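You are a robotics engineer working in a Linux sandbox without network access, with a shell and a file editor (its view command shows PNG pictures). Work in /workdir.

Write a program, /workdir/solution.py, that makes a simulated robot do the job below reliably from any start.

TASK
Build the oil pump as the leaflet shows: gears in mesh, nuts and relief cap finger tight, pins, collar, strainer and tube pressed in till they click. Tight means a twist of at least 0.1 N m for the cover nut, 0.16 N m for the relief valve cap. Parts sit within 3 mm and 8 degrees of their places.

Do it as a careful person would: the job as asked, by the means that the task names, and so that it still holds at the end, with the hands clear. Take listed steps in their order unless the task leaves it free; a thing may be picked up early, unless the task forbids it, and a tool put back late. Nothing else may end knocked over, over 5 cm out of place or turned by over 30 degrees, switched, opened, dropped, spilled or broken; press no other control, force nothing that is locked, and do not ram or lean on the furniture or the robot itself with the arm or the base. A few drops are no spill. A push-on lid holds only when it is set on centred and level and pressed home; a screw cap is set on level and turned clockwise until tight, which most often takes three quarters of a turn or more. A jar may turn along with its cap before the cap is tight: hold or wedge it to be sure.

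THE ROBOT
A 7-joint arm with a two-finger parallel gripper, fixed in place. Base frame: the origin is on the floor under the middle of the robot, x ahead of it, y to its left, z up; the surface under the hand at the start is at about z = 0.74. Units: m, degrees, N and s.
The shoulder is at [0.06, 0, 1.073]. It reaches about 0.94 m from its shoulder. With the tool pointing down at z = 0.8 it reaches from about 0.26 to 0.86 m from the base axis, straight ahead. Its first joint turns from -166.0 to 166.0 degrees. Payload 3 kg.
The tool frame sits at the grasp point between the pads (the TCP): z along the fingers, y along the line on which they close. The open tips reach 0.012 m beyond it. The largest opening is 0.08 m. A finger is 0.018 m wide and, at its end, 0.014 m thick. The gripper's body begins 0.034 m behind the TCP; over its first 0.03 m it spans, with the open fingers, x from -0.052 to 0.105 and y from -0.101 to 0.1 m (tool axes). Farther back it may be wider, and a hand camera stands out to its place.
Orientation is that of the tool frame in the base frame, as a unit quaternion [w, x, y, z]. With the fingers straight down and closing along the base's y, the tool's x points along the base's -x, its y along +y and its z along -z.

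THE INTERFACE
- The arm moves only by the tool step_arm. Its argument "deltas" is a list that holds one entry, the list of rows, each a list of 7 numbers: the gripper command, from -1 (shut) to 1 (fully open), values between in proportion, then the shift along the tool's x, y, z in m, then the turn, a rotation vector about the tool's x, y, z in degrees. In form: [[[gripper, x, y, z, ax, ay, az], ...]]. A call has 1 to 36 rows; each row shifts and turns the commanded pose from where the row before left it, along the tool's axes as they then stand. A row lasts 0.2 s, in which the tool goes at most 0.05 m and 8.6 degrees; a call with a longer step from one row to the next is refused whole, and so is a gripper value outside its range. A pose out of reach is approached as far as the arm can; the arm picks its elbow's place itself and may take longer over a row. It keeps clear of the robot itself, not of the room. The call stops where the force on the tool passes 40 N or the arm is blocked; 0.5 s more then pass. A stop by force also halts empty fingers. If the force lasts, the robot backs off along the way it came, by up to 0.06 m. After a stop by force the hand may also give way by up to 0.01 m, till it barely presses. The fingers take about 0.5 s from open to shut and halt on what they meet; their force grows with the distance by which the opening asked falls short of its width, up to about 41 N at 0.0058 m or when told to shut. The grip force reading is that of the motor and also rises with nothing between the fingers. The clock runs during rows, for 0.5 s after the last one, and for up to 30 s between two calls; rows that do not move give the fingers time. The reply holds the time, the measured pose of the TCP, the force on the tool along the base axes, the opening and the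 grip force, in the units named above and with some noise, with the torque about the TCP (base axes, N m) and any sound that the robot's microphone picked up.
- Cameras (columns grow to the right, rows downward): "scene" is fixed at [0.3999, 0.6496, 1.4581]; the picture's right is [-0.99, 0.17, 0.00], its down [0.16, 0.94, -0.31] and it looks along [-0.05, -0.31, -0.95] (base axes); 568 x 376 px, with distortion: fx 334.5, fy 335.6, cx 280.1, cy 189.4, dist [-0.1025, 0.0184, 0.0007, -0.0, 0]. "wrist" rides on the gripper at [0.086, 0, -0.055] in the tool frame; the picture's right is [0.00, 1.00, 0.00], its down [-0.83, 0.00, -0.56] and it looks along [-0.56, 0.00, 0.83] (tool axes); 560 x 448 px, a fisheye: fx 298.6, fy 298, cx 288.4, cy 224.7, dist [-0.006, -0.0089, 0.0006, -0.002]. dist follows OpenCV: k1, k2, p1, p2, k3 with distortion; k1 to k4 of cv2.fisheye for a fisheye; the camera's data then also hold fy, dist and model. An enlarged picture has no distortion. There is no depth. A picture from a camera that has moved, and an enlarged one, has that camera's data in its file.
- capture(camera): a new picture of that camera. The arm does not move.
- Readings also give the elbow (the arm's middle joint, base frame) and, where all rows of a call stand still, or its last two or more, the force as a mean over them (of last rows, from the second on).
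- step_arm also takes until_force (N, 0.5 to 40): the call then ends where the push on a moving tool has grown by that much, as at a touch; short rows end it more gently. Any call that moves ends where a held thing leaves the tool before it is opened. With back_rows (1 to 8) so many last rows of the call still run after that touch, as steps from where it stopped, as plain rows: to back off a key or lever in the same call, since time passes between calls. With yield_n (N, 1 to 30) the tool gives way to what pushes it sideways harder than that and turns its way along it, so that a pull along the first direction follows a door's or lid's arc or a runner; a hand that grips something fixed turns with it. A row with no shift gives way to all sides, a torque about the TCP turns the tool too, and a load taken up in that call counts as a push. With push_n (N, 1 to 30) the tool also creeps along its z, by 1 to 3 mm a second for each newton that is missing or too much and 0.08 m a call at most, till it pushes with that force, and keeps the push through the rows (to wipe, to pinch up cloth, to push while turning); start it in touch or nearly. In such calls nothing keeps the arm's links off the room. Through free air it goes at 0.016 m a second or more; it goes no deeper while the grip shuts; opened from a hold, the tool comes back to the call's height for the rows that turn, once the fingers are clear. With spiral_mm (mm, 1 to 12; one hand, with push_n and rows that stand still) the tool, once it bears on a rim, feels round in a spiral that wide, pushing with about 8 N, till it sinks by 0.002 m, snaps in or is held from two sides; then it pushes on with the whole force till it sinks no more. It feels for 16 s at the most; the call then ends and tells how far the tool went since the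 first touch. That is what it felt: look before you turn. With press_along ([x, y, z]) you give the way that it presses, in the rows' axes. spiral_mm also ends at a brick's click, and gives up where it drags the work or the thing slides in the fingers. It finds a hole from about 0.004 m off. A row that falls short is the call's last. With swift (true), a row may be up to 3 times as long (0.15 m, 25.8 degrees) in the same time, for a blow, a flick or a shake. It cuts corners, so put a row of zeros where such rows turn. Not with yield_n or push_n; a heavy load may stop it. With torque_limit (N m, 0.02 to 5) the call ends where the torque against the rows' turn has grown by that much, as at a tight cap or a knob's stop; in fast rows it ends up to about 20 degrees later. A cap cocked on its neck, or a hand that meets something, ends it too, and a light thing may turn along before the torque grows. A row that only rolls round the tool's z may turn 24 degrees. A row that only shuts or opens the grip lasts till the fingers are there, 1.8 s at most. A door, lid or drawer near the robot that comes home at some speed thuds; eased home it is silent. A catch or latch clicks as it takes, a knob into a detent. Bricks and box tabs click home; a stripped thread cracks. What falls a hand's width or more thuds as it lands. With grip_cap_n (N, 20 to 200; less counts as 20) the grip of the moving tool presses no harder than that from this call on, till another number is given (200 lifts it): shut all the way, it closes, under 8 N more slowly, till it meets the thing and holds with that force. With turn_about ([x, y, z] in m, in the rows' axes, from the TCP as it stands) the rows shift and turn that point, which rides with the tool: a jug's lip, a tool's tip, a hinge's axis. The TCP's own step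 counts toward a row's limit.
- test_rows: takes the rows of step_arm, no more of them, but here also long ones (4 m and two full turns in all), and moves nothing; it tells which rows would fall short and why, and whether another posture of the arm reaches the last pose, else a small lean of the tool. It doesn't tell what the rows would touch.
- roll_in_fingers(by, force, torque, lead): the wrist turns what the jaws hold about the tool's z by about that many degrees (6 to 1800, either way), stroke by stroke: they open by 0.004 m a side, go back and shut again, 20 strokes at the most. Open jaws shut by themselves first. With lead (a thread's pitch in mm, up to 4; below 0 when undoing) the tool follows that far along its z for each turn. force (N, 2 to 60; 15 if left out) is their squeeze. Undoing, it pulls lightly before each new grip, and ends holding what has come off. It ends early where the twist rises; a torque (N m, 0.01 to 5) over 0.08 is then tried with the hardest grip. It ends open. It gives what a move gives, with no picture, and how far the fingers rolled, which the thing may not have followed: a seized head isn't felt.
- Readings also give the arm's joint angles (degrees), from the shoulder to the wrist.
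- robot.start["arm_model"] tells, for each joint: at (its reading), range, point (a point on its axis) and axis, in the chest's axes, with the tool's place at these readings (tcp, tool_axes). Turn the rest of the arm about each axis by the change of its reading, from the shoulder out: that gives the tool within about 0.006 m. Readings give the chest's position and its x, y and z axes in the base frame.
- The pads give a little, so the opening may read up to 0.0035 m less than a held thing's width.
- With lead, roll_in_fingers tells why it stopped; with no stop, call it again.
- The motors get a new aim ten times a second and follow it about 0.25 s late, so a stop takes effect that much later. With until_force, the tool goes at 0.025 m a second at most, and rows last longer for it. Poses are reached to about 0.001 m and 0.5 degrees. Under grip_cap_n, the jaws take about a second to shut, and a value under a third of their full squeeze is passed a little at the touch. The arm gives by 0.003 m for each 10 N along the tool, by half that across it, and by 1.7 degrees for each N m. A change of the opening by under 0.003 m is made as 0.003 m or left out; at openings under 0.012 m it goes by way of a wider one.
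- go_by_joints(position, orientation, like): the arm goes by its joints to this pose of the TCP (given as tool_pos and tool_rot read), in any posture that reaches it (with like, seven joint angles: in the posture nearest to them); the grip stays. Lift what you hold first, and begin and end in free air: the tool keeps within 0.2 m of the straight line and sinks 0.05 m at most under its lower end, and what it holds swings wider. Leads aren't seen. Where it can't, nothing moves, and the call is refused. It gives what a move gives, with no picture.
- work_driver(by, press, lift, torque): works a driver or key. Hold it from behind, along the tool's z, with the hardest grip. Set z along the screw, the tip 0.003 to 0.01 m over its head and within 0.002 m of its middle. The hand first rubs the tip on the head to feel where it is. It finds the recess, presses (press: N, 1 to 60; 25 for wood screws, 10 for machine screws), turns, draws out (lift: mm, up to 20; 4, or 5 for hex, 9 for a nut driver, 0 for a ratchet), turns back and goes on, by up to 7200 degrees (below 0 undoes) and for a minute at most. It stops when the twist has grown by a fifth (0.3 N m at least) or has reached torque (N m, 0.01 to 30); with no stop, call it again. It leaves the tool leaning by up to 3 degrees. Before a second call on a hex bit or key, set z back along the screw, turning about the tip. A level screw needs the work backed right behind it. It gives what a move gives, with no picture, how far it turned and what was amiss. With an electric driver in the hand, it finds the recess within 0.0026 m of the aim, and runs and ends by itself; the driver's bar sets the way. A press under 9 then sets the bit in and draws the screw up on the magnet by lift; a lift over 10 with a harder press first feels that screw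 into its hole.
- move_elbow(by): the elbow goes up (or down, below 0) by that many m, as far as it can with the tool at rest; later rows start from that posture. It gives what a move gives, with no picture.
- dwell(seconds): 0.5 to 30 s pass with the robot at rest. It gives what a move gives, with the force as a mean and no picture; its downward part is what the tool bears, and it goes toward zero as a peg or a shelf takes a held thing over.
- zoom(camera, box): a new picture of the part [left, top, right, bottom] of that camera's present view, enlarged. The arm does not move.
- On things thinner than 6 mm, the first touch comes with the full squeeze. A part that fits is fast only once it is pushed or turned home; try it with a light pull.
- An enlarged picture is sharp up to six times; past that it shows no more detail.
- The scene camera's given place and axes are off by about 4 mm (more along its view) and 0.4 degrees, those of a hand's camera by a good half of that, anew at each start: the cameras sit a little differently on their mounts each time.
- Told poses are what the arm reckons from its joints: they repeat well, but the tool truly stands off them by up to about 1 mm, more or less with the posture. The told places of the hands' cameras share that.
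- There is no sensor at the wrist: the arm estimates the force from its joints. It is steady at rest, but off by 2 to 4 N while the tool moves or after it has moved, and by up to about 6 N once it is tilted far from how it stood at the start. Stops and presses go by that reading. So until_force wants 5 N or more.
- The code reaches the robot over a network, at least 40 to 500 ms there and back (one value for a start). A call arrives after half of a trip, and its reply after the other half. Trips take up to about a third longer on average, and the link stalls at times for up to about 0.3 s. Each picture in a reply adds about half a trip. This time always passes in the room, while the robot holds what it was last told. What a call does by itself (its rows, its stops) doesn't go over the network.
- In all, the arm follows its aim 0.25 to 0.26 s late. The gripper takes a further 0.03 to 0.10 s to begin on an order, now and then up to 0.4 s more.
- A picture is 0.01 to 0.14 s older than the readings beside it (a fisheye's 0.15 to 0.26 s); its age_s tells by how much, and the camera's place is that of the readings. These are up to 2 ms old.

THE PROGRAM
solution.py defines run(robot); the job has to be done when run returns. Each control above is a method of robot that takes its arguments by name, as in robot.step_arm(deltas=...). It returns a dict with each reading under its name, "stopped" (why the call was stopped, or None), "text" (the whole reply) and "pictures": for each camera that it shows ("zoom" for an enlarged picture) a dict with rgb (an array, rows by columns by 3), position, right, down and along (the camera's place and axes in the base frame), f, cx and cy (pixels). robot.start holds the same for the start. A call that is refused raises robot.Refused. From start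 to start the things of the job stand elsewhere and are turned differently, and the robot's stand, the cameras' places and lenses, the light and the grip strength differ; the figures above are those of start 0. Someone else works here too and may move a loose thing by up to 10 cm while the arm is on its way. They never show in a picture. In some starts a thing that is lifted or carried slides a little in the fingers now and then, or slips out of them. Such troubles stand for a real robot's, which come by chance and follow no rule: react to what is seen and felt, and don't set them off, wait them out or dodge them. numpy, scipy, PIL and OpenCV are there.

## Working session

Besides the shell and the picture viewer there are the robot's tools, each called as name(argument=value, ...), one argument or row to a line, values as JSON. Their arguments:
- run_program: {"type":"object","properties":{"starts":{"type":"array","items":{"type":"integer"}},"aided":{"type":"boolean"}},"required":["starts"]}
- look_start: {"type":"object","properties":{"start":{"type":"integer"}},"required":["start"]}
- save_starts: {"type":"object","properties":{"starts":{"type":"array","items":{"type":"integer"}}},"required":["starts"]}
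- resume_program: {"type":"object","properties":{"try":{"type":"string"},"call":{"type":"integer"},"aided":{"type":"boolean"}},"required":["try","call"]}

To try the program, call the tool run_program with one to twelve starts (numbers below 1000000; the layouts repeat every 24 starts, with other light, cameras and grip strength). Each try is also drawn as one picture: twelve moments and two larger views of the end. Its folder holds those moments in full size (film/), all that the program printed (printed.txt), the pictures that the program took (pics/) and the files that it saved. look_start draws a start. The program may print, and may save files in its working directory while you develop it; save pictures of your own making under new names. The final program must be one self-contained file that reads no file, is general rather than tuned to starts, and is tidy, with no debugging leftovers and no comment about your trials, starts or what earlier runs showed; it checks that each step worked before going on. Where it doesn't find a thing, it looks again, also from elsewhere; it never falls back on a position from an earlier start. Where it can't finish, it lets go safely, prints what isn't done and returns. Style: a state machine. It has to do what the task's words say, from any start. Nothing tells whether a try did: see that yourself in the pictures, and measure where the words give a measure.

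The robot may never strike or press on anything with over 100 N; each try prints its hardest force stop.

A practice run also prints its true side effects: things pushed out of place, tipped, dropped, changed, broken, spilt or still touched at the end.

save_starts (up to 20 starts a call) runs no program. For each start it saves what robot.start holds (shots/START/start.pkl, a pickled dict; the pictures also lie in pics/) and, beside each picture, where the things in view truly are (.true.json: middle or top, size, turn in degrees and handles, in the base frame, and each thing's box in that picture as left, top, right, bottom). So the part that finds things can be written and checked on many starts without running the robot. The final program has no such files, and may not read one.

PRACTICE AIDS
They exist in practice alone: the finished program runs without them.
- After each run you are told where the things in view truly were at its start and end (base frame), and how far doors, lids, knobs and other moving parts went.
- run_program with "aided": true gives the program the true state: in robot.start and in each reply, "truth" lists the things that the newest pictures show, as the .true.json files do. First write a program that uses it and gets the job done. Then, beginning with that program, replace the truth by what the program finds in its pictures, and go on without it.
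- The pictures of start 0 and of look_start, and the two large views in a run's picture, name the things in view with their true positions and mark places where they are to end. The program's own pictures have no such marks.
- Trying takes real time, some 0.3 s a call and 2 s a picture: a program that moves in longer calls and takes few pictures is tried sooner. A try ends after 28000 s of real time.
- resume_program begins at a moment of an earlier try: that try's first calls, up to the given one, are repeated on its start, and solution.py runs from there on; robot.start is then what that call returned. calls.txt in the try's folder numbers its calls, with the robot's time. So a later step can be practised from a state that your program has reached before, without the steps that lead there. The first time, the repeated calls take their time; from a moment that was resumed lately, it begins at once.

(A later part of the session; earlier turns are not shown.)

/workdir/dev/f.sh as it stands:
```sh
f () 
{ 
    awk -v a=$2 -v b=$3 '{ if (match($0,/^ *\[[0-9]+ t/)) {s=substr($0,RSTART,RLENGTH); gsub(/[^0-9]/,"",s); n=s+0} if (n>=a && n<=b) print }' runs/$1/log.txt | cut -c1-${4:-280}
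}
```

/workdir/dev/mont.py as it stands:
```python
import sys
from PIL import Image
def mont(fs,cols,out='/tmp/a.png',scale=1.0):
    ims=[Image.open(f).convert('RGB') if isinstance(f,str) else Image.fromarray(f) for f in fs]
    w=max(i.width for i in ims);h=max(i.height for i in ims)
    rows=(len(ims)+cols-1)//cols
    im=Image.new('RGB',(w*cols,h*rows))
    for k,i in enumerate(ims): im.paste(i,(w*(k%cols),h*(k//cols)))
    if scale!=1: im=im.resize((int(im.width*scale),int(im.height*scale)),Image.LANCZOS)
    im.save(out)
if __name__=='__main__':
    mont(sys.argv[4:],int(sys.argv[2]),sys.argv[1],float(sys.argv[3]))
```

```bash
cd /workdir; cat dev/off.py; cat dev/harness.py; cat dev/joblog.py; cat /tmp/t8.py; . dev/f.sh; f 029_start78 122 150 200
```

```text
"""offline: everything of the solution + loaders"""
import os;os.environ['OPENBLAS_NUM_THREADS']='1'
import sys,glob,json,pickle,time
import numpy as np
np.set_printoptions(precision=2,suppress=True,linewidth=170)
sys.path.insert(0,'/workdir/dev')
from mont import mont
for _f in sorted(glob.glob('/workdir/dev/src/*.py')): exec(compile(open(_f).read(),_f,'exec'))
_view_init=View.__init__
def _keep_rgb(self,picture,*a,**k): _view_init(self,picture,*a,**k);self.rgb=picture['rgb']
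if not hasattr(View,'keeps'): View.__init__=_keep_rgb;View.keeps=True
def load_views(d,camera=None):
    L=json.load(open(d+'/log.json'));cam=camera or Camera(np.array(L[0]['mount']));V=[]
    for e in L:
        p={k:(np.array(v) if isinstance(v,list) else v) for k,v in e['pic'].items()}
        p['rgb']=cv2.imread(d+'/'+e['file'])[:,:,::-1].copy()
        v=View(p,cam,e['opening']);v.e=e;v.name=e['name'];V.append(v)
    return cam,V
def start_of(n): return pickle.load(open(f'/workdir/shots/{n}/start.pkl','rb'))
def truth_of(n):
    out=[]
    srcs=[json.load(open(f)) for f in glob.glob(f'/workdir/shots/{n}/pics/*.true.json')]
    srcs+=[e['truth'] for e in json.load(open(f'/workdir/data/{n}/log.json')) if e.get('truth')]
    for s in srcs:
        for t in (s['things'] if isinstance(s,dict) else s):
            if 'centre' in t and not any(o['name']==t['name'] and np.linalg.norm(np.subtract(o['centre'],t['centre']))<.01 for o in out): out.append(t)
    return out
def draw(shape,T,view,occ=(),im=None,k=1.0,col=(255,0,0)):
    if im is None: im=cv2.resize(view.rgb,None,fx=k,fy=k,interpolation=cv2.INTER_CUBIC)
    e=find_edges(shape,T,view,0.6,occ,most=4000)
    if e is None: return im
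    for u,o in zip(view.project(apply(T,e.points)),e.outline):
        u=(u+.5)*k-.5
        cv2.circle(im,(int(round(u[0]*8)),int(round(u[1]*8))),5,col if o else (255,255,0),-1,cv2.LINE_AA,3)
    return im
def sheet(path,ims,cols):
    h=max(i.shape[0] for i in ims);w=max(i.shape[1] for i in ims);rows=-(-len(ims)//cols)
    out=np.zeros((rows*h,cols*w,3),np.uint8)
    for k,i in enumerate(ims): out[k//cols*h:k//cols*h+i.shape[0],k%cols*w:k%cols*w+i.shape[1]]=i
    cv2.imwrite(path,out[:,:,::-1])
NAME={'dowel pin':'pin','idler spindle':'spindle','idler gear':'idler gear','drive gear':'drive gear','pump cover':'cover','cover nut':'nut','relief plunger':'plunger','relief spring':'spring','relief valve cap':'cap','drive sprocket':'sprocket','retaining collar':'collar','outlet tube':'tube','pickup strainer':'strainer'}
ALL=['pin']*2+['nut']*4+[n for n in PARTS if n not in('pin','nut')]
def scene(n):
    cam,V=load_views(f'/workdir/data/{n}');cam.mount[:3,3]=(85.8,0,-55)
    cam.correction,table,known=pickle.load(open('/workdir/data/large.pkl','rb'))[n]
    g=Ground(table,V[:2]);known=[Thing(*k) for k in known];g.lay(known[1:]);known[0]=climb(known[0],[Evidence(v,[],g) for v in V if v.name in('over','tile')])
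    return cam,V,g,known
def crop(thing,view,size=150,others=()):
    c=view.project(thing.centre);r=max(thing.shape.radius*1.35,18)*view.scale(thing.centre);k=size/(2*r)
    im=cv2.warpAffine(view.rgb,np.array([[k,0,-k*(c[0]-r)],[0,k,-k*(c[1]-r)]]),(size,size),flags=cv2.INTER_CUBIC)
    im=np.clip(im*(150/np.percentile(im,90)),0,255).astype(np.uint8)
    for t in (thing,*others):
        e=find_edges(t.shape,t.pose,view,0.6,most=160)
        if e:
            for u in view.project(apply(t.pose,e.points)): cv2.circle(im,tuple(np.round((u-c+r)*k*8).astype(int).tolist()),4,(255,0,0),-1,cv2.LINE_AA,3)
    cv2.putText(im,f'{thing.name[:6]} {thing.quality:.2f}',(2,10),0,.38,(255,255,0));return im
def ck(path):
    """offline: a checkpoint of the harness"""
    if 'restore' not in globals(): exec(compile(open('/workdir/dev/harness.py').read(),'harness','exec'),globals())
    class R: start=None;Refused=Exception
    return resume(path,R)[0]
def run_views(d,camera=None):
    out={}
    for l in open(d+'/views.jsonl'):
        e=json.loads(l);T=np.array(e['told']);cam=camera or Camera(np.array(e['mount']),np.array(e['corr']),np.array(e['mat']))
        out[e['n']]=(lambda e=e,T=T,cam=cam:View(dict(right=T[:3,0],down=T[:3,1],along=T[:3,2],position=T[:3,3]/1000,f=e['f'],cx=e['c'][0],cy=e['c'][1],rgb=cv2.imread(f"{d}/v{e['n']:04d}.jpg")[:,:,::-1].copy()),cam,e['opening']))
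    return out

# ================= dev harness (not part of the final program)
import pickle,time,os,sys,traceback,base64,zlib,json
from PIL import Image
np.set_printoptions(precision=2,suppress=True,linewidth=200)
LOG=None
def log(*a):
    global LOG
    LOG=LOG or open('log.txt','a')
    print(*a,file=LOG,flush=True)
class Spy:
    """counts and logs the calls"""
    def __init__(s,robot,n=0): s.r=robot;s.n=n;s.start=robot.start;s.Refused=robot.Refused;s.truth={};s.t=0;s.last=None
    def __getattr__(s,name):
        f=getattr(s.r,name)
        def g(**k):
            try: r=f(**k)
            except s.r.Refused as e: log('   REFUSED',name,str(e)[:300],k if name!='step_arm' else '','from',s.last);raise
            s.n+=1;s.t=r.get('time_s',s.t);s.last=(r['tool_pos'],r['tool_rot'],r['joint angles']) if 'tool_pos' in r else s.last
            if r.get('truth'): s.truth=r['truth']
            opts={a:b for a,b in k.items() if a not in('deltas','position','orientation','like','box','camera','seconds')}
            known=('time_s','tool_pos','tool_rot','ft_force','ft_torque','opening','grip_force','joint angles','elbow','chest position','chest axes','mean force','text','pictures','stopped','truth')
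            more={a:b for a,b in r.items() if a not in known and not a.startswith(("joints allow","stopped in","stops so far"))}
            if name!='zoom' and (VERBOSE or set(opts)-{'until_force'} or r.get('stopped') or more):
                log(f'   [{s.n} t{s.t:.1f}] {name}',len(k['deltas'][0]) if 'deltas' in k else '',opts,'p',np.round(1000*np.array(r['tool_pos']),1),'F',np.round(r.get('mean force',r['ft_force']),1),'M',np.round(r['ft_torque'],2),f"w {1000*r['opening']:.1f} g {r['grip_force']:.0f}",(r.get('stopped') or '')[:90],more or '')
            if TEXT and opts: log('      TEXT',r['text'].replace('\n',' | '))
            return r
        return g
VERBOSE=False;TEXT=False
class Pk(pickle.Pickler):
    def persistent_id(s,o):
        if isinstance(o,Spy): return 'robot'
        if isinstance(o,type) and o.__name__ in globals() and globals()[o.__name__] is o and o.__module__==__name__: return 'cls:'+o.__name__
        if isinstance(o,(Space,Planner,View)): return 'none'
        if isinstance(o,Seat): return 'seat:%d'%[id(x) for x in SEATS].index(id(o))
class Un(pickle.Unpickler):
    def persistent_load(s,p):
        return s.spy if p=='robot' else None if p=='none' else SEATS[int(p[5:])] if p.startswith('seat:') else globals()[p[4:]]
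def checkpoint(obj,spy,tag):
    with open(f'ck_{spy.n:04d}_{tag}.pkl','wb') as f: Pk(f).dump(obj)
def restore(path,robot):
    u=Un(open(path,'rb'));u.spy=Spy(robot,int(os.path.basename(path)[3:7]));return u.load(),u.spy
_view_init2=View.__init__
def _keep_rgb(self,picture,*a,**k): _view_init2(self,picture,*a,**k);self.rgb=picture['rgb']
if not hasattr(View,'keeps'): View.__init__=_keep_rgb;View.keeps=True
_picture=Arm.picture
def picture(self,point,size):
    v=_picture(self,point,size);n=self.robot.n;v.n=n;v.truth=self.robot.truth
    cv2.imwrite(f'v{n:04d}.jpg',v.rgb[:,:,::-1],[cv2.IMWRITE_JPEG_QUALITY,97,cv2.IMWRITE_JPEG_SAMPLING_FACTOR,cv2.IMWRITE_JPEG_SAMPLING_FACTOR_444])
    with open('views.jsonl','a') as f: f.write(json.dumps(dict(n=n,told=v.told.tolist(),f=v.f,c=v.centre.tolist(),opening=v.opening,mount=self.camera.mount.tolist(),corr=self.camera.correction.tolist(),mat=self.camera.mat.tolist(),truth=v.truth))+'\n')
    return v
Arm.picture=picture
def show(t): return f'{t.name} q{t.quality:.2f} at {t.centre.round(1)} lean {lean_of(t.pose):.1f}'
def resume(path,robot):
    w,spy=restore(path,robot);p=getattr(w,'place',w);p.map_bench(p.ground);return w,spy
def true_of(spy,name,near=None):
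    N={'dowel pin':'pin','idler spindle':'spindle','idler gear':'idler gear','drive gear':'drive gear','pump cover':'cover','cover nut':'nut','relief plunger':'plunger','relief spring':'spring','relief valve cap':'cap','drive sprocket':'sprocket','retaining collar':'collar','outlet tube':'tube','pickup strainer':'strainer','oil pump body':'body'}
    tr=spy.truth['things'] if isinstance(spy.truth,dict) and spy.truth else spy.truth
    c=[t for t in tr if N.get(t['name'])==name]
    if not c: return 'truth: none'
    t=min(c,key=lambda t:np.linalg.norm(1000*np.array(t['centre'])-near)) if near is not None else c[0]
    return f"truth {1000*np.array(t['centre'])} yaw {t['yaw']} tilt {t['tilt']} "+str({k:v for k,v in t.items() if k not in('name','centre','size','yaw','tilt','box')})
def overlay(tag,view,things,hiders=()):
    im=view.rgb.copy()
    for t in things:
        e=find_edges(t.shape,t.pose,view,0.6,hiders,most=500)
        if e:
            for u in view.project(apply(t.pose,e.points)): cv2.circle(im,tuple(np.round(u*8).astype(int).tolist()),5,(255,0,0),-1,cv2.LINE_AA,3)
    cv2.putText(im,tag,(4,16),0,.6,(255,255,0));cv2.imwrite(f'o{view.n:04d}_{tag}.jpg',im[:,:,::-1])
_snap=Workplace.snap
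def snap(self,point,size):
    self.last_view=_snap(self,point,size);return self.last_view
Workplace.snap=snap
_inspect=Hand.inspect
def inspect(self,*a,**k):
    h=self.place.hold;before=h.pose.copy();r=_inspect(self,*a,**k);v=self.place.last_view;c=SHAPES[h.name].centre
    log(' inspect',h.name,'support',r,'moved',apply(h.pose,c)-apply(before,c),'turned',rotation_vector(h.pose@inverse(before)),'centre in tool',apply(h.pose,c),'world',apply(v.tool@h.pose,c),f'lean {lean_of(v.tool@h.pose):.1f}',true_of(self.arm.robot,h.name,apply(v.tool@h.pose,c)))
    overlay('hand',v,[Thing(h.name,v.tool@h.pose)],[(t.shape,t.pose) for t in hand_things(v.tool,v.opening)]);return r
Hand.inspect=inspect
_sight=Hand.sight
def sight(self,thing,*a,**k):
    r=_sight(self,thing,*a,**k);log(' sight',show(thing),'->',r and show(r),true_of(self.arm.robot,thing.name,thing.centre));overlay('sight',self.place.last_view,[r or thing]);return r
Hand.sight=sight

# ---- logging of the job
def _wrap_state(name):
    f=getattr(Job,name)
    def g(self):
        spy=self.arm.robot;t0=time.process_time()
        if name=='choose' and not self.efforts: checkpoint(self,spy,f's{len(self.place.fitted)}')
        try: r=f(self)
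        except Trouble as e: log(f'[{spy.n} t{spy.t:.0f}] {name} TROUBLE',e);raise
        except Exception: log(f'[{spy.n} t{spy.t:.0f}] {name} CRASH',traceback.format_exc());raise
        extra=f'{show(self.part)} {self.purpose.name} joints {self.pick.joints.round()}' if r is State.APPROACH else ''
        log(f'[{spy.n} t{spy.t:.0f}] step {len(self.place.fitted)} {name} -> {r.name} cpu {time.process_time()-t0:.1f}',extra)
        if name in('survey','search'):
            for t in self.place.loose: log('     ',show(t))
            log('      missing',self.place.missing(self.needed))
        return r
    setattr(Job,name,g)
for _s in State:
    if _s is not State.END: _wrap_state(_s.name.lower())
_measure=Fitter.measure
def measure(self,seat,view):
    r=_measure(self,seat,view);T=self.place.body.pose@r.pose
    log(' measure',seat.name,f'q {r.quality:.2f}',r.pose[:3,3],'home',seat.home,f'yaw {heading(r.pose[:3,0]):.1f}',true_of(self.arm.robot,seat.name,apply(T,r.shape.centre)));overlay('in',view,[Thing(seat.name,T)],self.place.hiders(view));return r
Fitter.measure=measure
_insert=Fitter.insert
def insert(self,seat):
    r=_insert(self,seat);log(' inserted',seat.name,f'to {r:.1f}','at',(inverse(self.place.body.pose)@self.arm.tool@self.place.hold.pose)[:2,3]-seat.at);return r
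Fitter.insert=insert
_fb=Workplace.follow_body
def follow_body(self):
    B=self.body.pose;r=_fb(self);v=self.last_view;h=self.hiders(v,but='body')
    log(' body',r,self.body.pose[:3,3]-B[:3,3],f'{rotation_vector(self.body.pose@inverse(B))[2]:.2f} support {edge_support(self.body.shape,self.body.pose,[v],lambda _:h):.2f}');return r
Workplace.follow_body=follow_body
_fs=Fitter.find_square
def find_square(self):
    _fs(self);p=self.fitted('drive gear');log(' square',heading(p.pose[:3,0]));overlay('square',self.place.last_view,[Thing('square',self.place.body.pose@p.pose)])
Fitter.find_square=find_square
def run(robot):
    t0=time.time()
    if 'CK' in globals():
        job,spy=resume(CK,robot);state=State.CHOOSE
    else:
        job=Job(Spy(robot));state=State.SURVEY
    while state is not State.END and len(job.place.fitted)<globals().get('STOP',99):
        state=job.advance(state)
    log('END fitted',len(job.place.fitted),'real',round(time.time()-t0),'cpu',round(time.process_time()))
exec(open('/workdir/dev/off.py').read())
ims=[]
for r,name in (('028_start72','nut'),('028_start83','idler gear')):
    d='/workdir/runs/'+r;job=ck(sorted(glob.glob(d+'/ck_*.pkl'))[0]);p=job.place
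    V=run_views(d,job.arm.camera);V=[V[k]() for k in sorted(V) if k<=65];pad=next(k for k,v in enumerate(V) if v.opening<50);tiles=V[pad+1:]
    t=[t for t in p.loose if t.name==name][-1];print(show(t),'mat margin',p.ground.margin(t.centre))
    E=[Evidence(v,p.things(but=t),p.ground) for v in tiles]
    for e in E:
        if e.view.sees(t.centre,-10): print('  margin',e.view.margin(t.centre).round(),[round(x.quality,2) for x in proposals(name,e,p.ground,tiles) if np.linalg.norm(x.centre-t.centre)<20],round(judge(t,[e]).quality,2));ims.append(crop(t,e.view,200))
    print(' refined',show(refine(t,E,p.ground)))
sheet('/tmp/m.png',ims,6)
[122 t212] step 1 check -> CHOOSE cpu 0.8 
[122 t212] step 1 choose -> APPROACH cpu 1.0 pin q0.68 at [152.8 489.  754.8] lean 89.6 STAND joints [127.  39. -39. 130.   1.  29. 114.]
 sight pin q0.68 at [152.8 489.  754.8] lean 89.6 -> pin q0.91 at [152.6 489.5 754.9] lean 90.4 truth [152. 490. 754.] yaw 137.0 tilt 90 {'foot_top_z': [0.748, 0.76]}
[125 t219] step 1 approach -> GRASP cpu 0.5 
 inspect pin support 0.9498906830263466 moved [-0.25 -0.13 -0.33] turned [0.04 0.61 0.24] centre in tool [-3.1  -0.12 12.26] world [152.36 489.05 785.21] lean 89.9 truth [152. 490. 784.] yaw -111.0 ti
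[132 t228] step 1 grasp -> SET_DOWN cpu 0.4 
   [134 t232.1] go_by_joints  {} p [ 93.3 538.9 892.1] F [ 1.  -1.5  1.2] M [0.11 0.17 0.  ] w 0.0 g 22 the held thing left the tool; the commanded pose is now the measured one {'heard': 'thud'}
[134 t232] set_down TROUBLE the arm was stopped on its way
[136 t235] step 1 recover -> SEARCH cpu 0.0 
```

```bash
cd /workdir; cd runs/029_start78; python3 ../../dev/mont.py /tmp/m.png 3 0.8 v0140.jpg v0143.jpg v0146.jpg v0149.jpg v0152.jpg o0263_sight.jpg
```

```text
(no output)
```

View /tmp/m.png

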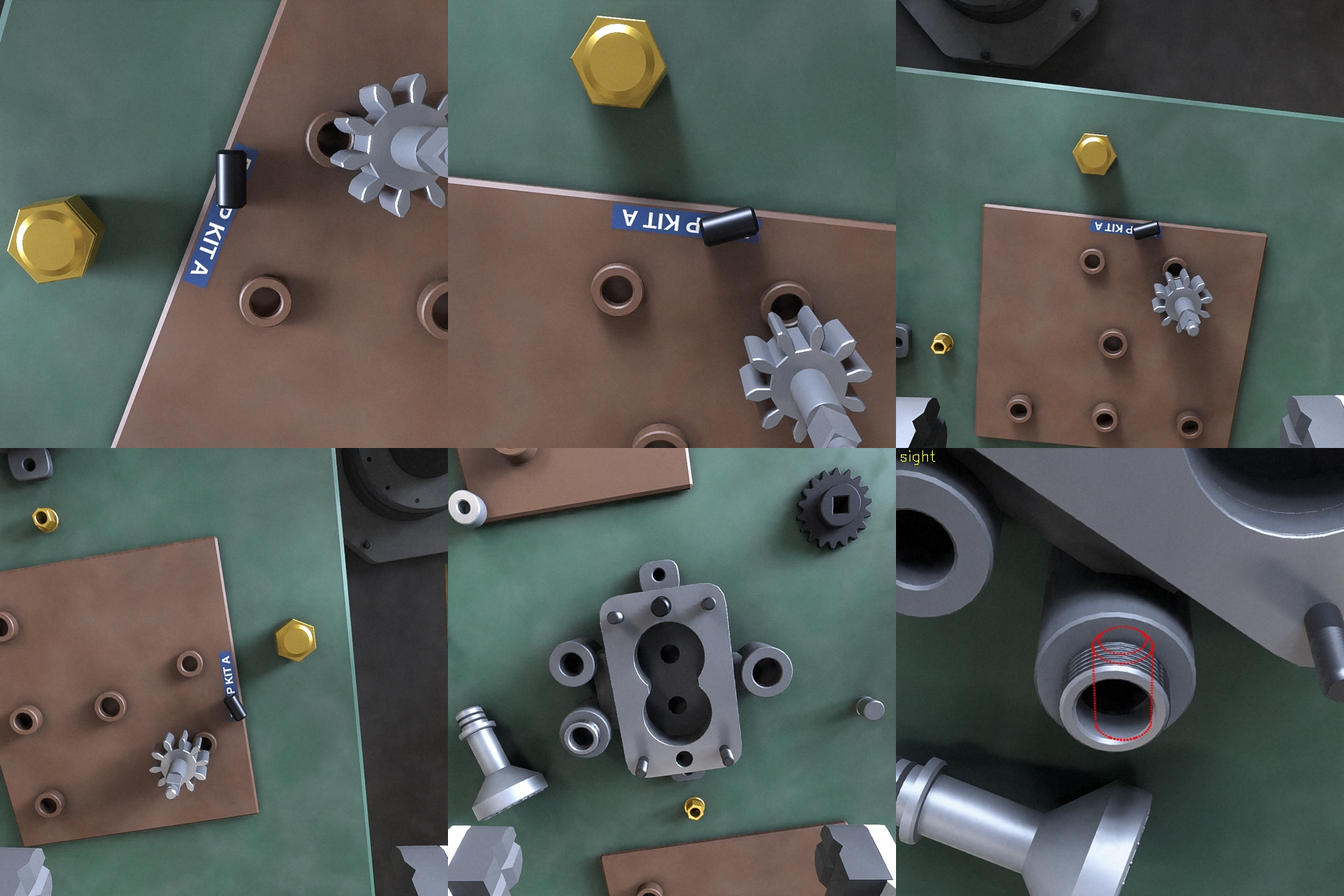

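```bash
cd /workdir; cat dev/src/20_models.py; sed -n 1,175p dev/src/30_view.py
```

```text
# ---------------------------------------------------------------- the kit

# Places in the body's frame: origin on the table under the gear housing, x along it, relief valve at -x, +y.
FACE, FLOOR, STUD_TOP, NECK_TOP = 43.2, 18.0, 69.0, 57.0
DOWELS = [(55, 0), (-55, 0)]
STUDS = [(52, 30), (-52, -30), (-52, 30), (52, -30)]
IDLER, DRIVE = (20, 0), (-20, 0)
RELIEF, OUTLET, INLET = (-25, 68), (25, 68), (0, -66)
GEAR_FLANK = [(14.65, 1.95), (18.5, 2.85), (21.5, 2.3), (23.85, 0.9)]
SQUARE = np.array([[1, 1], [-1, 1], [-1, -1], [1, -1]], float)
BOARD = 8.0
PAD_GAP = 40.0  # the opening at which the pads are looked at


def socket(at, outside, inside, top):
    return [rod(outside, BOARD, top, at), bore(inside, BOARD, top, at)]


SOCKETS = {
    'board A': [*socket((-77.8, 71.8), 11.9, 6.8, 18), *socket((0, 71.8), 11.9, 6.8, 20),
                *socket((77.8, 71.8), 11.9, 6.8, 18), *socket((0, 0), 12.8, 8.1, 16),
                *socket((25, -71.8), 10.8, 6, 14.2), *socket((-45, -71.8), 10.8, 6, 14.2)],
    'board B': [*socket((-78.4, 36.3), 14.8, 10.1, 23.3), *socket((0, 36.3), 12.7, 8.0, 23.3)],
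}
SOLIDS = {
    'body': [slab(132.1, 86.4, 14.4, 0, FACE), slab(175.6, 29.5, 7, 0, 7.9), block(-27, 27, 40, 56, 0, 30),
             bore(4.2, 0, 7.9, (78, 0)), bore(4.2, 0, 7.9, (-78, 0)),
             block(-5, 5, -17.5, 17.5, FLOOR, FACE, hole=True),
             *[bore(5.9, 30, FACE, at) for at in DOWELS],
             *[bore(24.3, FLOOR, FACE, at) for at in (IDLER, DRIVE)],
             *[bore(7.0, 4, FLOOR, at) for at in (IDLER, DRIVE)],
             *[lathe([(3.9, FACE), (3.9, 67.4), (2.7, 68.6)], at) for at in STUDS],
             rod(18.05, 0, 47.1, RELIEF), rod(11.8, 47.1, NECK_TOP, RELIEF), bore(7.9, 12, NECK_TOP, RELIEF),
             rod(16.05, 0, FACE, OUTLET), bore(8.0, 26, FACE, OUTLET),
             rod(18.0, 0, 43.0, INLET), bore(10.05, 26, 43.0, INLET)],
    'pin': [rod(6.0, 0, 22, chamfer=1.3)],
    'spindle': [rod(7.0, 0, 50, chamfer=1.3)],
    'idler gear': [*toothed(10, GEAR_FLANK, 0.3, 24.7), bore(7.15, 0.3, 24.7)],
    'drive gear': [rod(7, 0, 10.4), *toothed(10, GEAR_FLANK, 10.4, 34.6), rod(7, 34.6, 63), block(-5, 5, -5, 5, 63, 79),
                   lathe([(4, 79), (4, 88.9), (3, 89.9)])],
    'square': [block(-5, 5, -5, 5, 63, 79), lathe([(4, 79), (4, 88.9), (3, 89.9)])],
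    'cover': [slab(131.9, 86, 14.2, 0.3, 9.3), slab(68.4, 27.9, 12.9, 9.3, 25.4), bore(7.1, 0.3, 25.4, DRIVE),
              *[bore(6.15, 0.3, 9.3, at) for at in DOWELS], *[bore(4.35, 0.3, 9.3, at) for at in STUDS]],
    'nut': [lathe([(9, 0.5), (9, 1.4), (8.4, 2)]), hexagon([(6.5, 2), (6.5, 11.4), (5.95, 12)]),
            lathe([(4.25, 0.5), (4.25, 11.4), (4.85, 12)], hole=True)],
    'plunger': [lathe([(5, 0), (8, 3), (8, 8), (7, 8.9), (8, 9.8), (8, 21.2), (7.2, 22)])],
    'spring': [rod(6.9, 0.5, 29.4), bore(4.7, 0.5, 29.4)],
    'cap': [hexagon([(15, 0), (15, 21.1)]), lathe([(13.6, 21.1), (10, 24.1)]), bore(12, 0, 16)],
    'sprocket': [*toothed(18, [(22.0, 2.64), (26.9, 1.02)], 0, 6, -1.3), lathe([(14.1, 6), (14.1, 16.1), (13.2, 17)]),
                 Solid(0 * SQUARE, SQUARE, [(5.25, 0), (5.25, 16.1), (6.1, 17)], hole=True)],
    'collar': [rod(11.0, 0, 12, chamfer=0.7), bore(4.3, 0, 12)],
    'tube': [lathe([(7, 0), (8, 1), (8, 16)]), rod(12, 16, 20), rod(9, 20, 60), rod(10, 51, 53), bore(6.5, 58, 60)],
    'strainer': [lathe([(9, 0), (10, 1), (10, 15.2)]), rod(14, 15.2, 18.4),
                 lathe([(10, 18.4), (10, 53.6), (28, 70.6), (28, 81.8)])],
    'board A': [block(-119.2, 119.2, -109, 109, 0, BOARD), *SOCKETS['board A']],
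    'board B': [block(-123.5, 123.5, -78.7, 78.7, 0, BOARD), *SOCKETS['board B']],
    'label': [block(-37, 37, 0, 19, BOARD - 1, BOARD)],
    'leaflet': [block(-210, 210, 0, 297, -4, 0)],
    'pads': [block(-9.2, 8.4, y, y + 9.5, -6.1, 10.4) for y in (-PAD_GAP / 2 - 9.5, PAD_GAP / 2)],
    'finger': [block(-9.5, 9, -0.3, 15, -6.5, 11), block(-10, 10, 9, 22, -14, -6.5), block(-11, 11, 11, 28, -37, -14)],
    'palm': [block(-23, 23, -101, 101, -75, -35.5)],
}
# The spacing of edge samples and the size of voxels, where they differ from those of the small parts.
GRAIN = {'body': (1.5, 0.6), 'cover': (1.2, 0.5), 'board A': (2.5, 1.0), 'board B': (2.5, 1.0), 'leaflet': (6, 2.0),
         'label': (3, 1.0), 'palm': (6, 2.0), 'finger': (1.0, 0.5), 'pads': (0.5, 0.25)}
SHAPES = {name: Shape(solids, *GRAIN.get(name, (0.7, 0.4))) for name, solids in SOLIDS.items()}

# Turns after which a part looks nearly the same, and the detail that tells them apart.
TWINS = {'cover': (SHAPES['cover'].detail(DRIVE, 8), [turn(Z, 0), turn(Z, 180)]),
         'sprocket': (SHAPES['sprocket'].detail((0, 0), 9), [turn(Z, 20 * k) for k in range(9)]),
         'plunger': (SHAPES['plunger'], [turn(X, 0), about((0, 0, 11), turn(X, 180))])}


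@dataclass
class Kind:
    """How a kind of thing looks and lies."""
    colour: str
    shade: tuple = (-9, 9)      # range of its log brightness over the mat's
    period: float = 0           # the turn about its axis after which it looks the same; 0 if round
    tilts: tuple = (0,)         # angles between its axis and the vertical in which it may rest
    reversible: bool = False    # whether both ends are alike
    ragged: bool = False        # whether its outline follows its model only roughly


STEEL, BLACK = (-0.45, 9), (-9, -0.4)
PARTS = {
    'pin': Kind('black', BLACK, 0, (0, 90), True),
    'spindle': Kind('grey', STEEL, 0, (0, 90), True),
    'idler gear': Kind('grey', STEEL, 36, (0, 90), True),
    'drive gear': Kind('grey', STEEL, 36, (0, 31, 90, 108)),
    'cover': Kind('grey', STEEL, 360),
    'nut': Kind('gold', period=60, tilts=(0, 100, 180)),
    'plunger': Kind('grey', STEEL, 0, (0, 90, 180)),
    'spring': Kind('green', tilts=(0, 90), reversible=True, ragged=True),
    'cap': Kind('gold', period=60, tilts=(0, 90, 180)),
    'sprocket': Kind('black', BLACK, 20, (0, 180)),
    'collar': Kind('grey', STEEL, 0, (0, 90), True),
    'tube': Kind('copper', tilts=(0, 93)),
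    'strainer': Kind('grey', STEEL, 0, (0, 60, 76, 180)),
}
BOARDS = {'board A': Kind('brown', period=360), 'board B': Kind('brown', period=360)}
KINDS = {**PARTS, **BOARDS, 'body': Kind('grey', period=360), 'leaflet': Kind('white', period=360, tilts=(60,))}

# Hues as logs of red over green and of blue over green, taken from the mat's.
HUES = {'mat': (0, 0), 'grey': (0.24, 0.14), 'brown': (0.55, -0.04), 'gold': (0.45, -0.55), 'copper': (0.72, -0.36),
        'green': (-0.42, -0.3), 'blue': (0.05, 0.5)}
HIGHLIGHTS = {'black': 'grey', 'copper': 'glare', 'gold': 'glare'}  # how they look on parts of these colours


# ---------------------------------------------------------------- pictures and edge fitting

@dataclass
class Camera:
    """The wrist camera's told mount on the tool and the correction that calibration finds for it."""
    mount: np.ndarray
    correction: np.ndarray = field(default_factory=lambda: np.eye(4))
    mat: np.ndarray = None      # the mat's hue as this camera sees it


def told_camera_pose(picture):
    axes = np.column_stack([picture['right'], picture['down'], picture['along']])
    return pose(Rotation.from_matrix(axes).as_matrix(), 1000 * np.asarray(picture['position']))


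class View:
    """An enlarged (distortion-free) wrist picture."""
    GRADE = 1e-4    # the step in which the logs of its colours are kept

    def __init__(self, picture, camera, opening=80.0):
        self.camera, self.opening = camera, opening
        self.told = told_camera_pose(picture)
        self.f, self.centre = picture['f'], np.array([picture['cx'], picture['cy']])
        rgb = picture['rgb'].astype(np.float32)
        self.size = np.array(rgb.shape[1::-1])
        self.logs = (np.log(cv2.GaussianBlur(rgb, (0, 0), 0.8) + 25) / self.GRADE).astype(np.uint16)
        self._sort_colours(rgb)

    def _sort_colours(self, rgb):
        """Labels each pixel by its hue and measures its brightness, both against the mat's."""
        red, green, blue = np.moveaxis(cv2.GaussianBlur(np.log(rgb + 6), (0, 0), 1.1), -1, 0)
        hue = np.dstack([red - green, blue - green])
        if self.camera.mat is None:
            self.camera.mat = np.median(hue[(hue[..., 0] < -0.15) & (hue[..., 1] < 0.08) & (green > 4)], axis=0)
        near = np.linalg.norm(hue - self.camera.mat, axis=-1) < 0.08
        enough = near.mean() > 0.05
        hue -= np.median(hue[near], axis=0) if enough else self.camera.mat
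        self.shade = (green - np.median(green[near] if enough else green)).astype(np.float16)
        distances = [np.sum((hue - np.float32(h)) ** 2, axis=-1) for h in HUES.values()]
        self.colours = np.argmin(distances, axis=0).astype(np.uint8)

    @cached_property
    def edge_maps(self):
        """For eight directions, how clear an edge (0 to 255) runs that way at each pixel."""
        across, down = (cv2.Sobel(self.logs, cv2.CV_32F, *order, scale=self.GRADE / 4) for order in ((1, 0), (0, 1)))
        steps = [edge_contrast(down * cos - across * sin) for cos, sin in circle_points(np.arange(8) * 22.5).tolist()]
        strengths = (np.maximum(steps[k] - 1.5 * steps[k - 4], 0) for k in range(8))
        return np.stack([(255 * strength / (strength + 0.1)).astype(np.uint8) for strength in strengths])

    @lru_cache(maxsize=4)
    def responses(self, slack):
        """The edge maps, spread by slack pixels."""
        if not slack:
            return self.edge_maps
        near = np.ones((2 * slack + 1,) * 2, np.uint8)
        return np.stack([cv2.blur(cv2.dilate(chart, near), (3, 3)) for chart in self.edge_maps])

    def apart_from(self, shapes):
        """The same view, with the edges that these (shape, pose) account for counting for little in a search."""
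        known = np.zeros_like(self.edge_maps)
        for edges in filter(None, (find_edges(shape, T, self, 1, shapes, most=9999) for shape, T in shapes)):
            bins = np.round(np.arctan2(edges.normals[:, 0], -edges.normals[:, 1]) * 8 / np.pi).astype(int)
            columns, rows = np.clip(np.round(edges.found), 0, self.size - 1).astype(int).T
            for step in (-1, 0, 1):
                known[(bins + step) % 8, rows, columns] = 1
        view = copy.copy(self)
        view.edge_maps = np.where([grown(mask, 3) for mask in known], self.edge_maps // 3, self.edge_maps)
        return view

    def shows(self, colour):
        if colour == 'glare':
            return (self.shade > 0.35) & ~self.shows('mat')
        if colour == 'white':
            return self.shows('grey') & (self.shade > 0.1)
        if colour == 'black':
            core = self.shows('grey') & (self.shade < -0.35)
        else:
            core = self.colours == list(HUES).index(colour)
        if colour in ('black', 'copper'):  # blur gives their borders to other hues
            core = cv2.morphologyEx(core.astype(np.uint8), cv2.MORPH_OPEN, np.ones((3, 3), np.uint8))
            return grown(core, 1 if colour == 'black' else 2) > 0
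        return core

    @property
    def pose(self):
        return self.told @ self.camera.correction

    @property
    def tool(self):
        return self.told @ inverse(self.camera.mount)

    @property
    def eye(self):
        return self.pose[:3, 3]

    def project(self, points):
        local = apply(inverse(self.pose), points)
        return self.centre + self.f * local[..., :2] / np.maximum(local[..., 2:], 1.0)

    def on_plane(self, pixels, height):
        rays = np.c_[(np.atleast_2d(pixels) - self.centre) / self.f, np.ones(len(np.atleast_2d(pixels)))]
        rays = rays @ self.pose[:3, :3].T
        return self.eye + rays * ((height - self.eye[2]) / np.minimum(rays[:, 2], -1e-3))[:, None]

    def scale(self, point):
        """Pixels for each mm at the point."""
        return self.f / max((point - self.eye) @ self.pose[:3, 2], 1.0)

    def margin(self, point):
        """How far inside the picture the point lies, in mm."""
        pixel = self.project(point)
        return np.minimum(pixel, self.size - pixel).min() / self.scale(point)

    def sees(self, point, margin=0.0):
        return (point - self.eye) @ self.pose[:3, 2] > 20 and self.margin(point) > margin

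    def inside(self, pixels, margin=3):
        return np.all((pixels >= margin) & (pixels < self.size - margin), axis=-1)

    def sample(self, pixels):
        """The logs of the colours at these places."""
        columns, rows = np.moveaxis(pixels.astype(np.float32), -1, 0)
        return cv2.remap(self.logs, columns, rows, cv2.INTER_LINEAR, borderMode=cv2.BORDER_REPLICATE) * self.GRADE


@dataclass
class Edges:
    """Edge points of a shape in one view, each with the picture's edge found next to it."""
    view: View
    index: np.ndarray
    points: np.ndarray
    normals: np.ndarray
    found: np.ndarray
    weight: np.ndarray
    outline: np.ndarray
    offset: np.ndarray


def find_edges(shape, T, view, reach, occluders=(), most=700):
    """Looks, within reach (mm) across each visible edge of the shape at pose T, for an edge in the picture."""
    eye = view.eye
    index, outline = shape.visible_edges(apply(inverse(T), eye))
    points = apply(T, shape.points[index])
    pixels = view.project(points)
    along = view.project(points + 0.1 * shape.tangents[index] @ T[:3, :3].T) - pixels
    scale = view.f / np.maximum((points - eye) @ view.pose[:3, 2], 1.0)
    keep = np.flatnonzero(view.inside(pixels) & (np.linalg.norm(along, axis=1) > 0.03 * scale))
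    if len(keep) > most:
        keep = keep[np.linspace(0, len(keep) - 1, most).astype(int)]
    for other, U in occluders:
        back = inverse(U)
        keep = keep[~other.hides(apply(back, points[keep] + unit(eye - points[keep])), apply(back, eye))]
    if len(keep) < 8:
        return None
    index, outline, pixels, scale, along = index[keep], outline[keep], pixels[keep], scale[keep], unit(along[keep])
    normals = along[:, ::-1] * [1, -1]

    span = max(reach * np.median(scale), 2.0)
    steps = np.arange(-np.ceil(span) - 2, np.ceil(span) + 3)
    line = pixels[:, None] + steps[None, :, None] * normals[:, None]
    ahead, behind = (view.sample(line + side * along[:, None]) for side in (1.5, -1.5))
    profile = (ahead + behind) / 2
    across = edge_contrast(profile[:, 2:] - profile[:, :-2])
    strength = np.maximum(across - 0.7 * edge_contrast(ahead - behind)[:, 1:-1], 0)
    left, middle, right = across[:, :-2], across[:, 1:-1], across[:, 2:]
    clarity = strength[:, 1:-1] / (strength[:, 1:-1] + 0.08)
    merit = clarity * ((middle >= left) & (middle > right)) * np.exp(-0.5 * (steps[2:-2] / (0.7 * span)) ** 2)
    best = (np.arange(len(merit)), merit.argmax(1))
    bend = np.minimum(left[best] - 2 * middle[best] + right[best], -1e-6)
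    offset = steps[2:-2][best[1]] + np.clip(0.5 * (left[best] - right[best]) / bend, -0.5, 0.5)
    weight = np.where(merit[best] > 0, np.clip((clarity[best] - 0.15) / 0.5, 0, 1), 0)
    return Edges(view, index, shape.points[index], normals, pixels + offset[:, None] * normals, weight, outline,
                 offset / scale)
```

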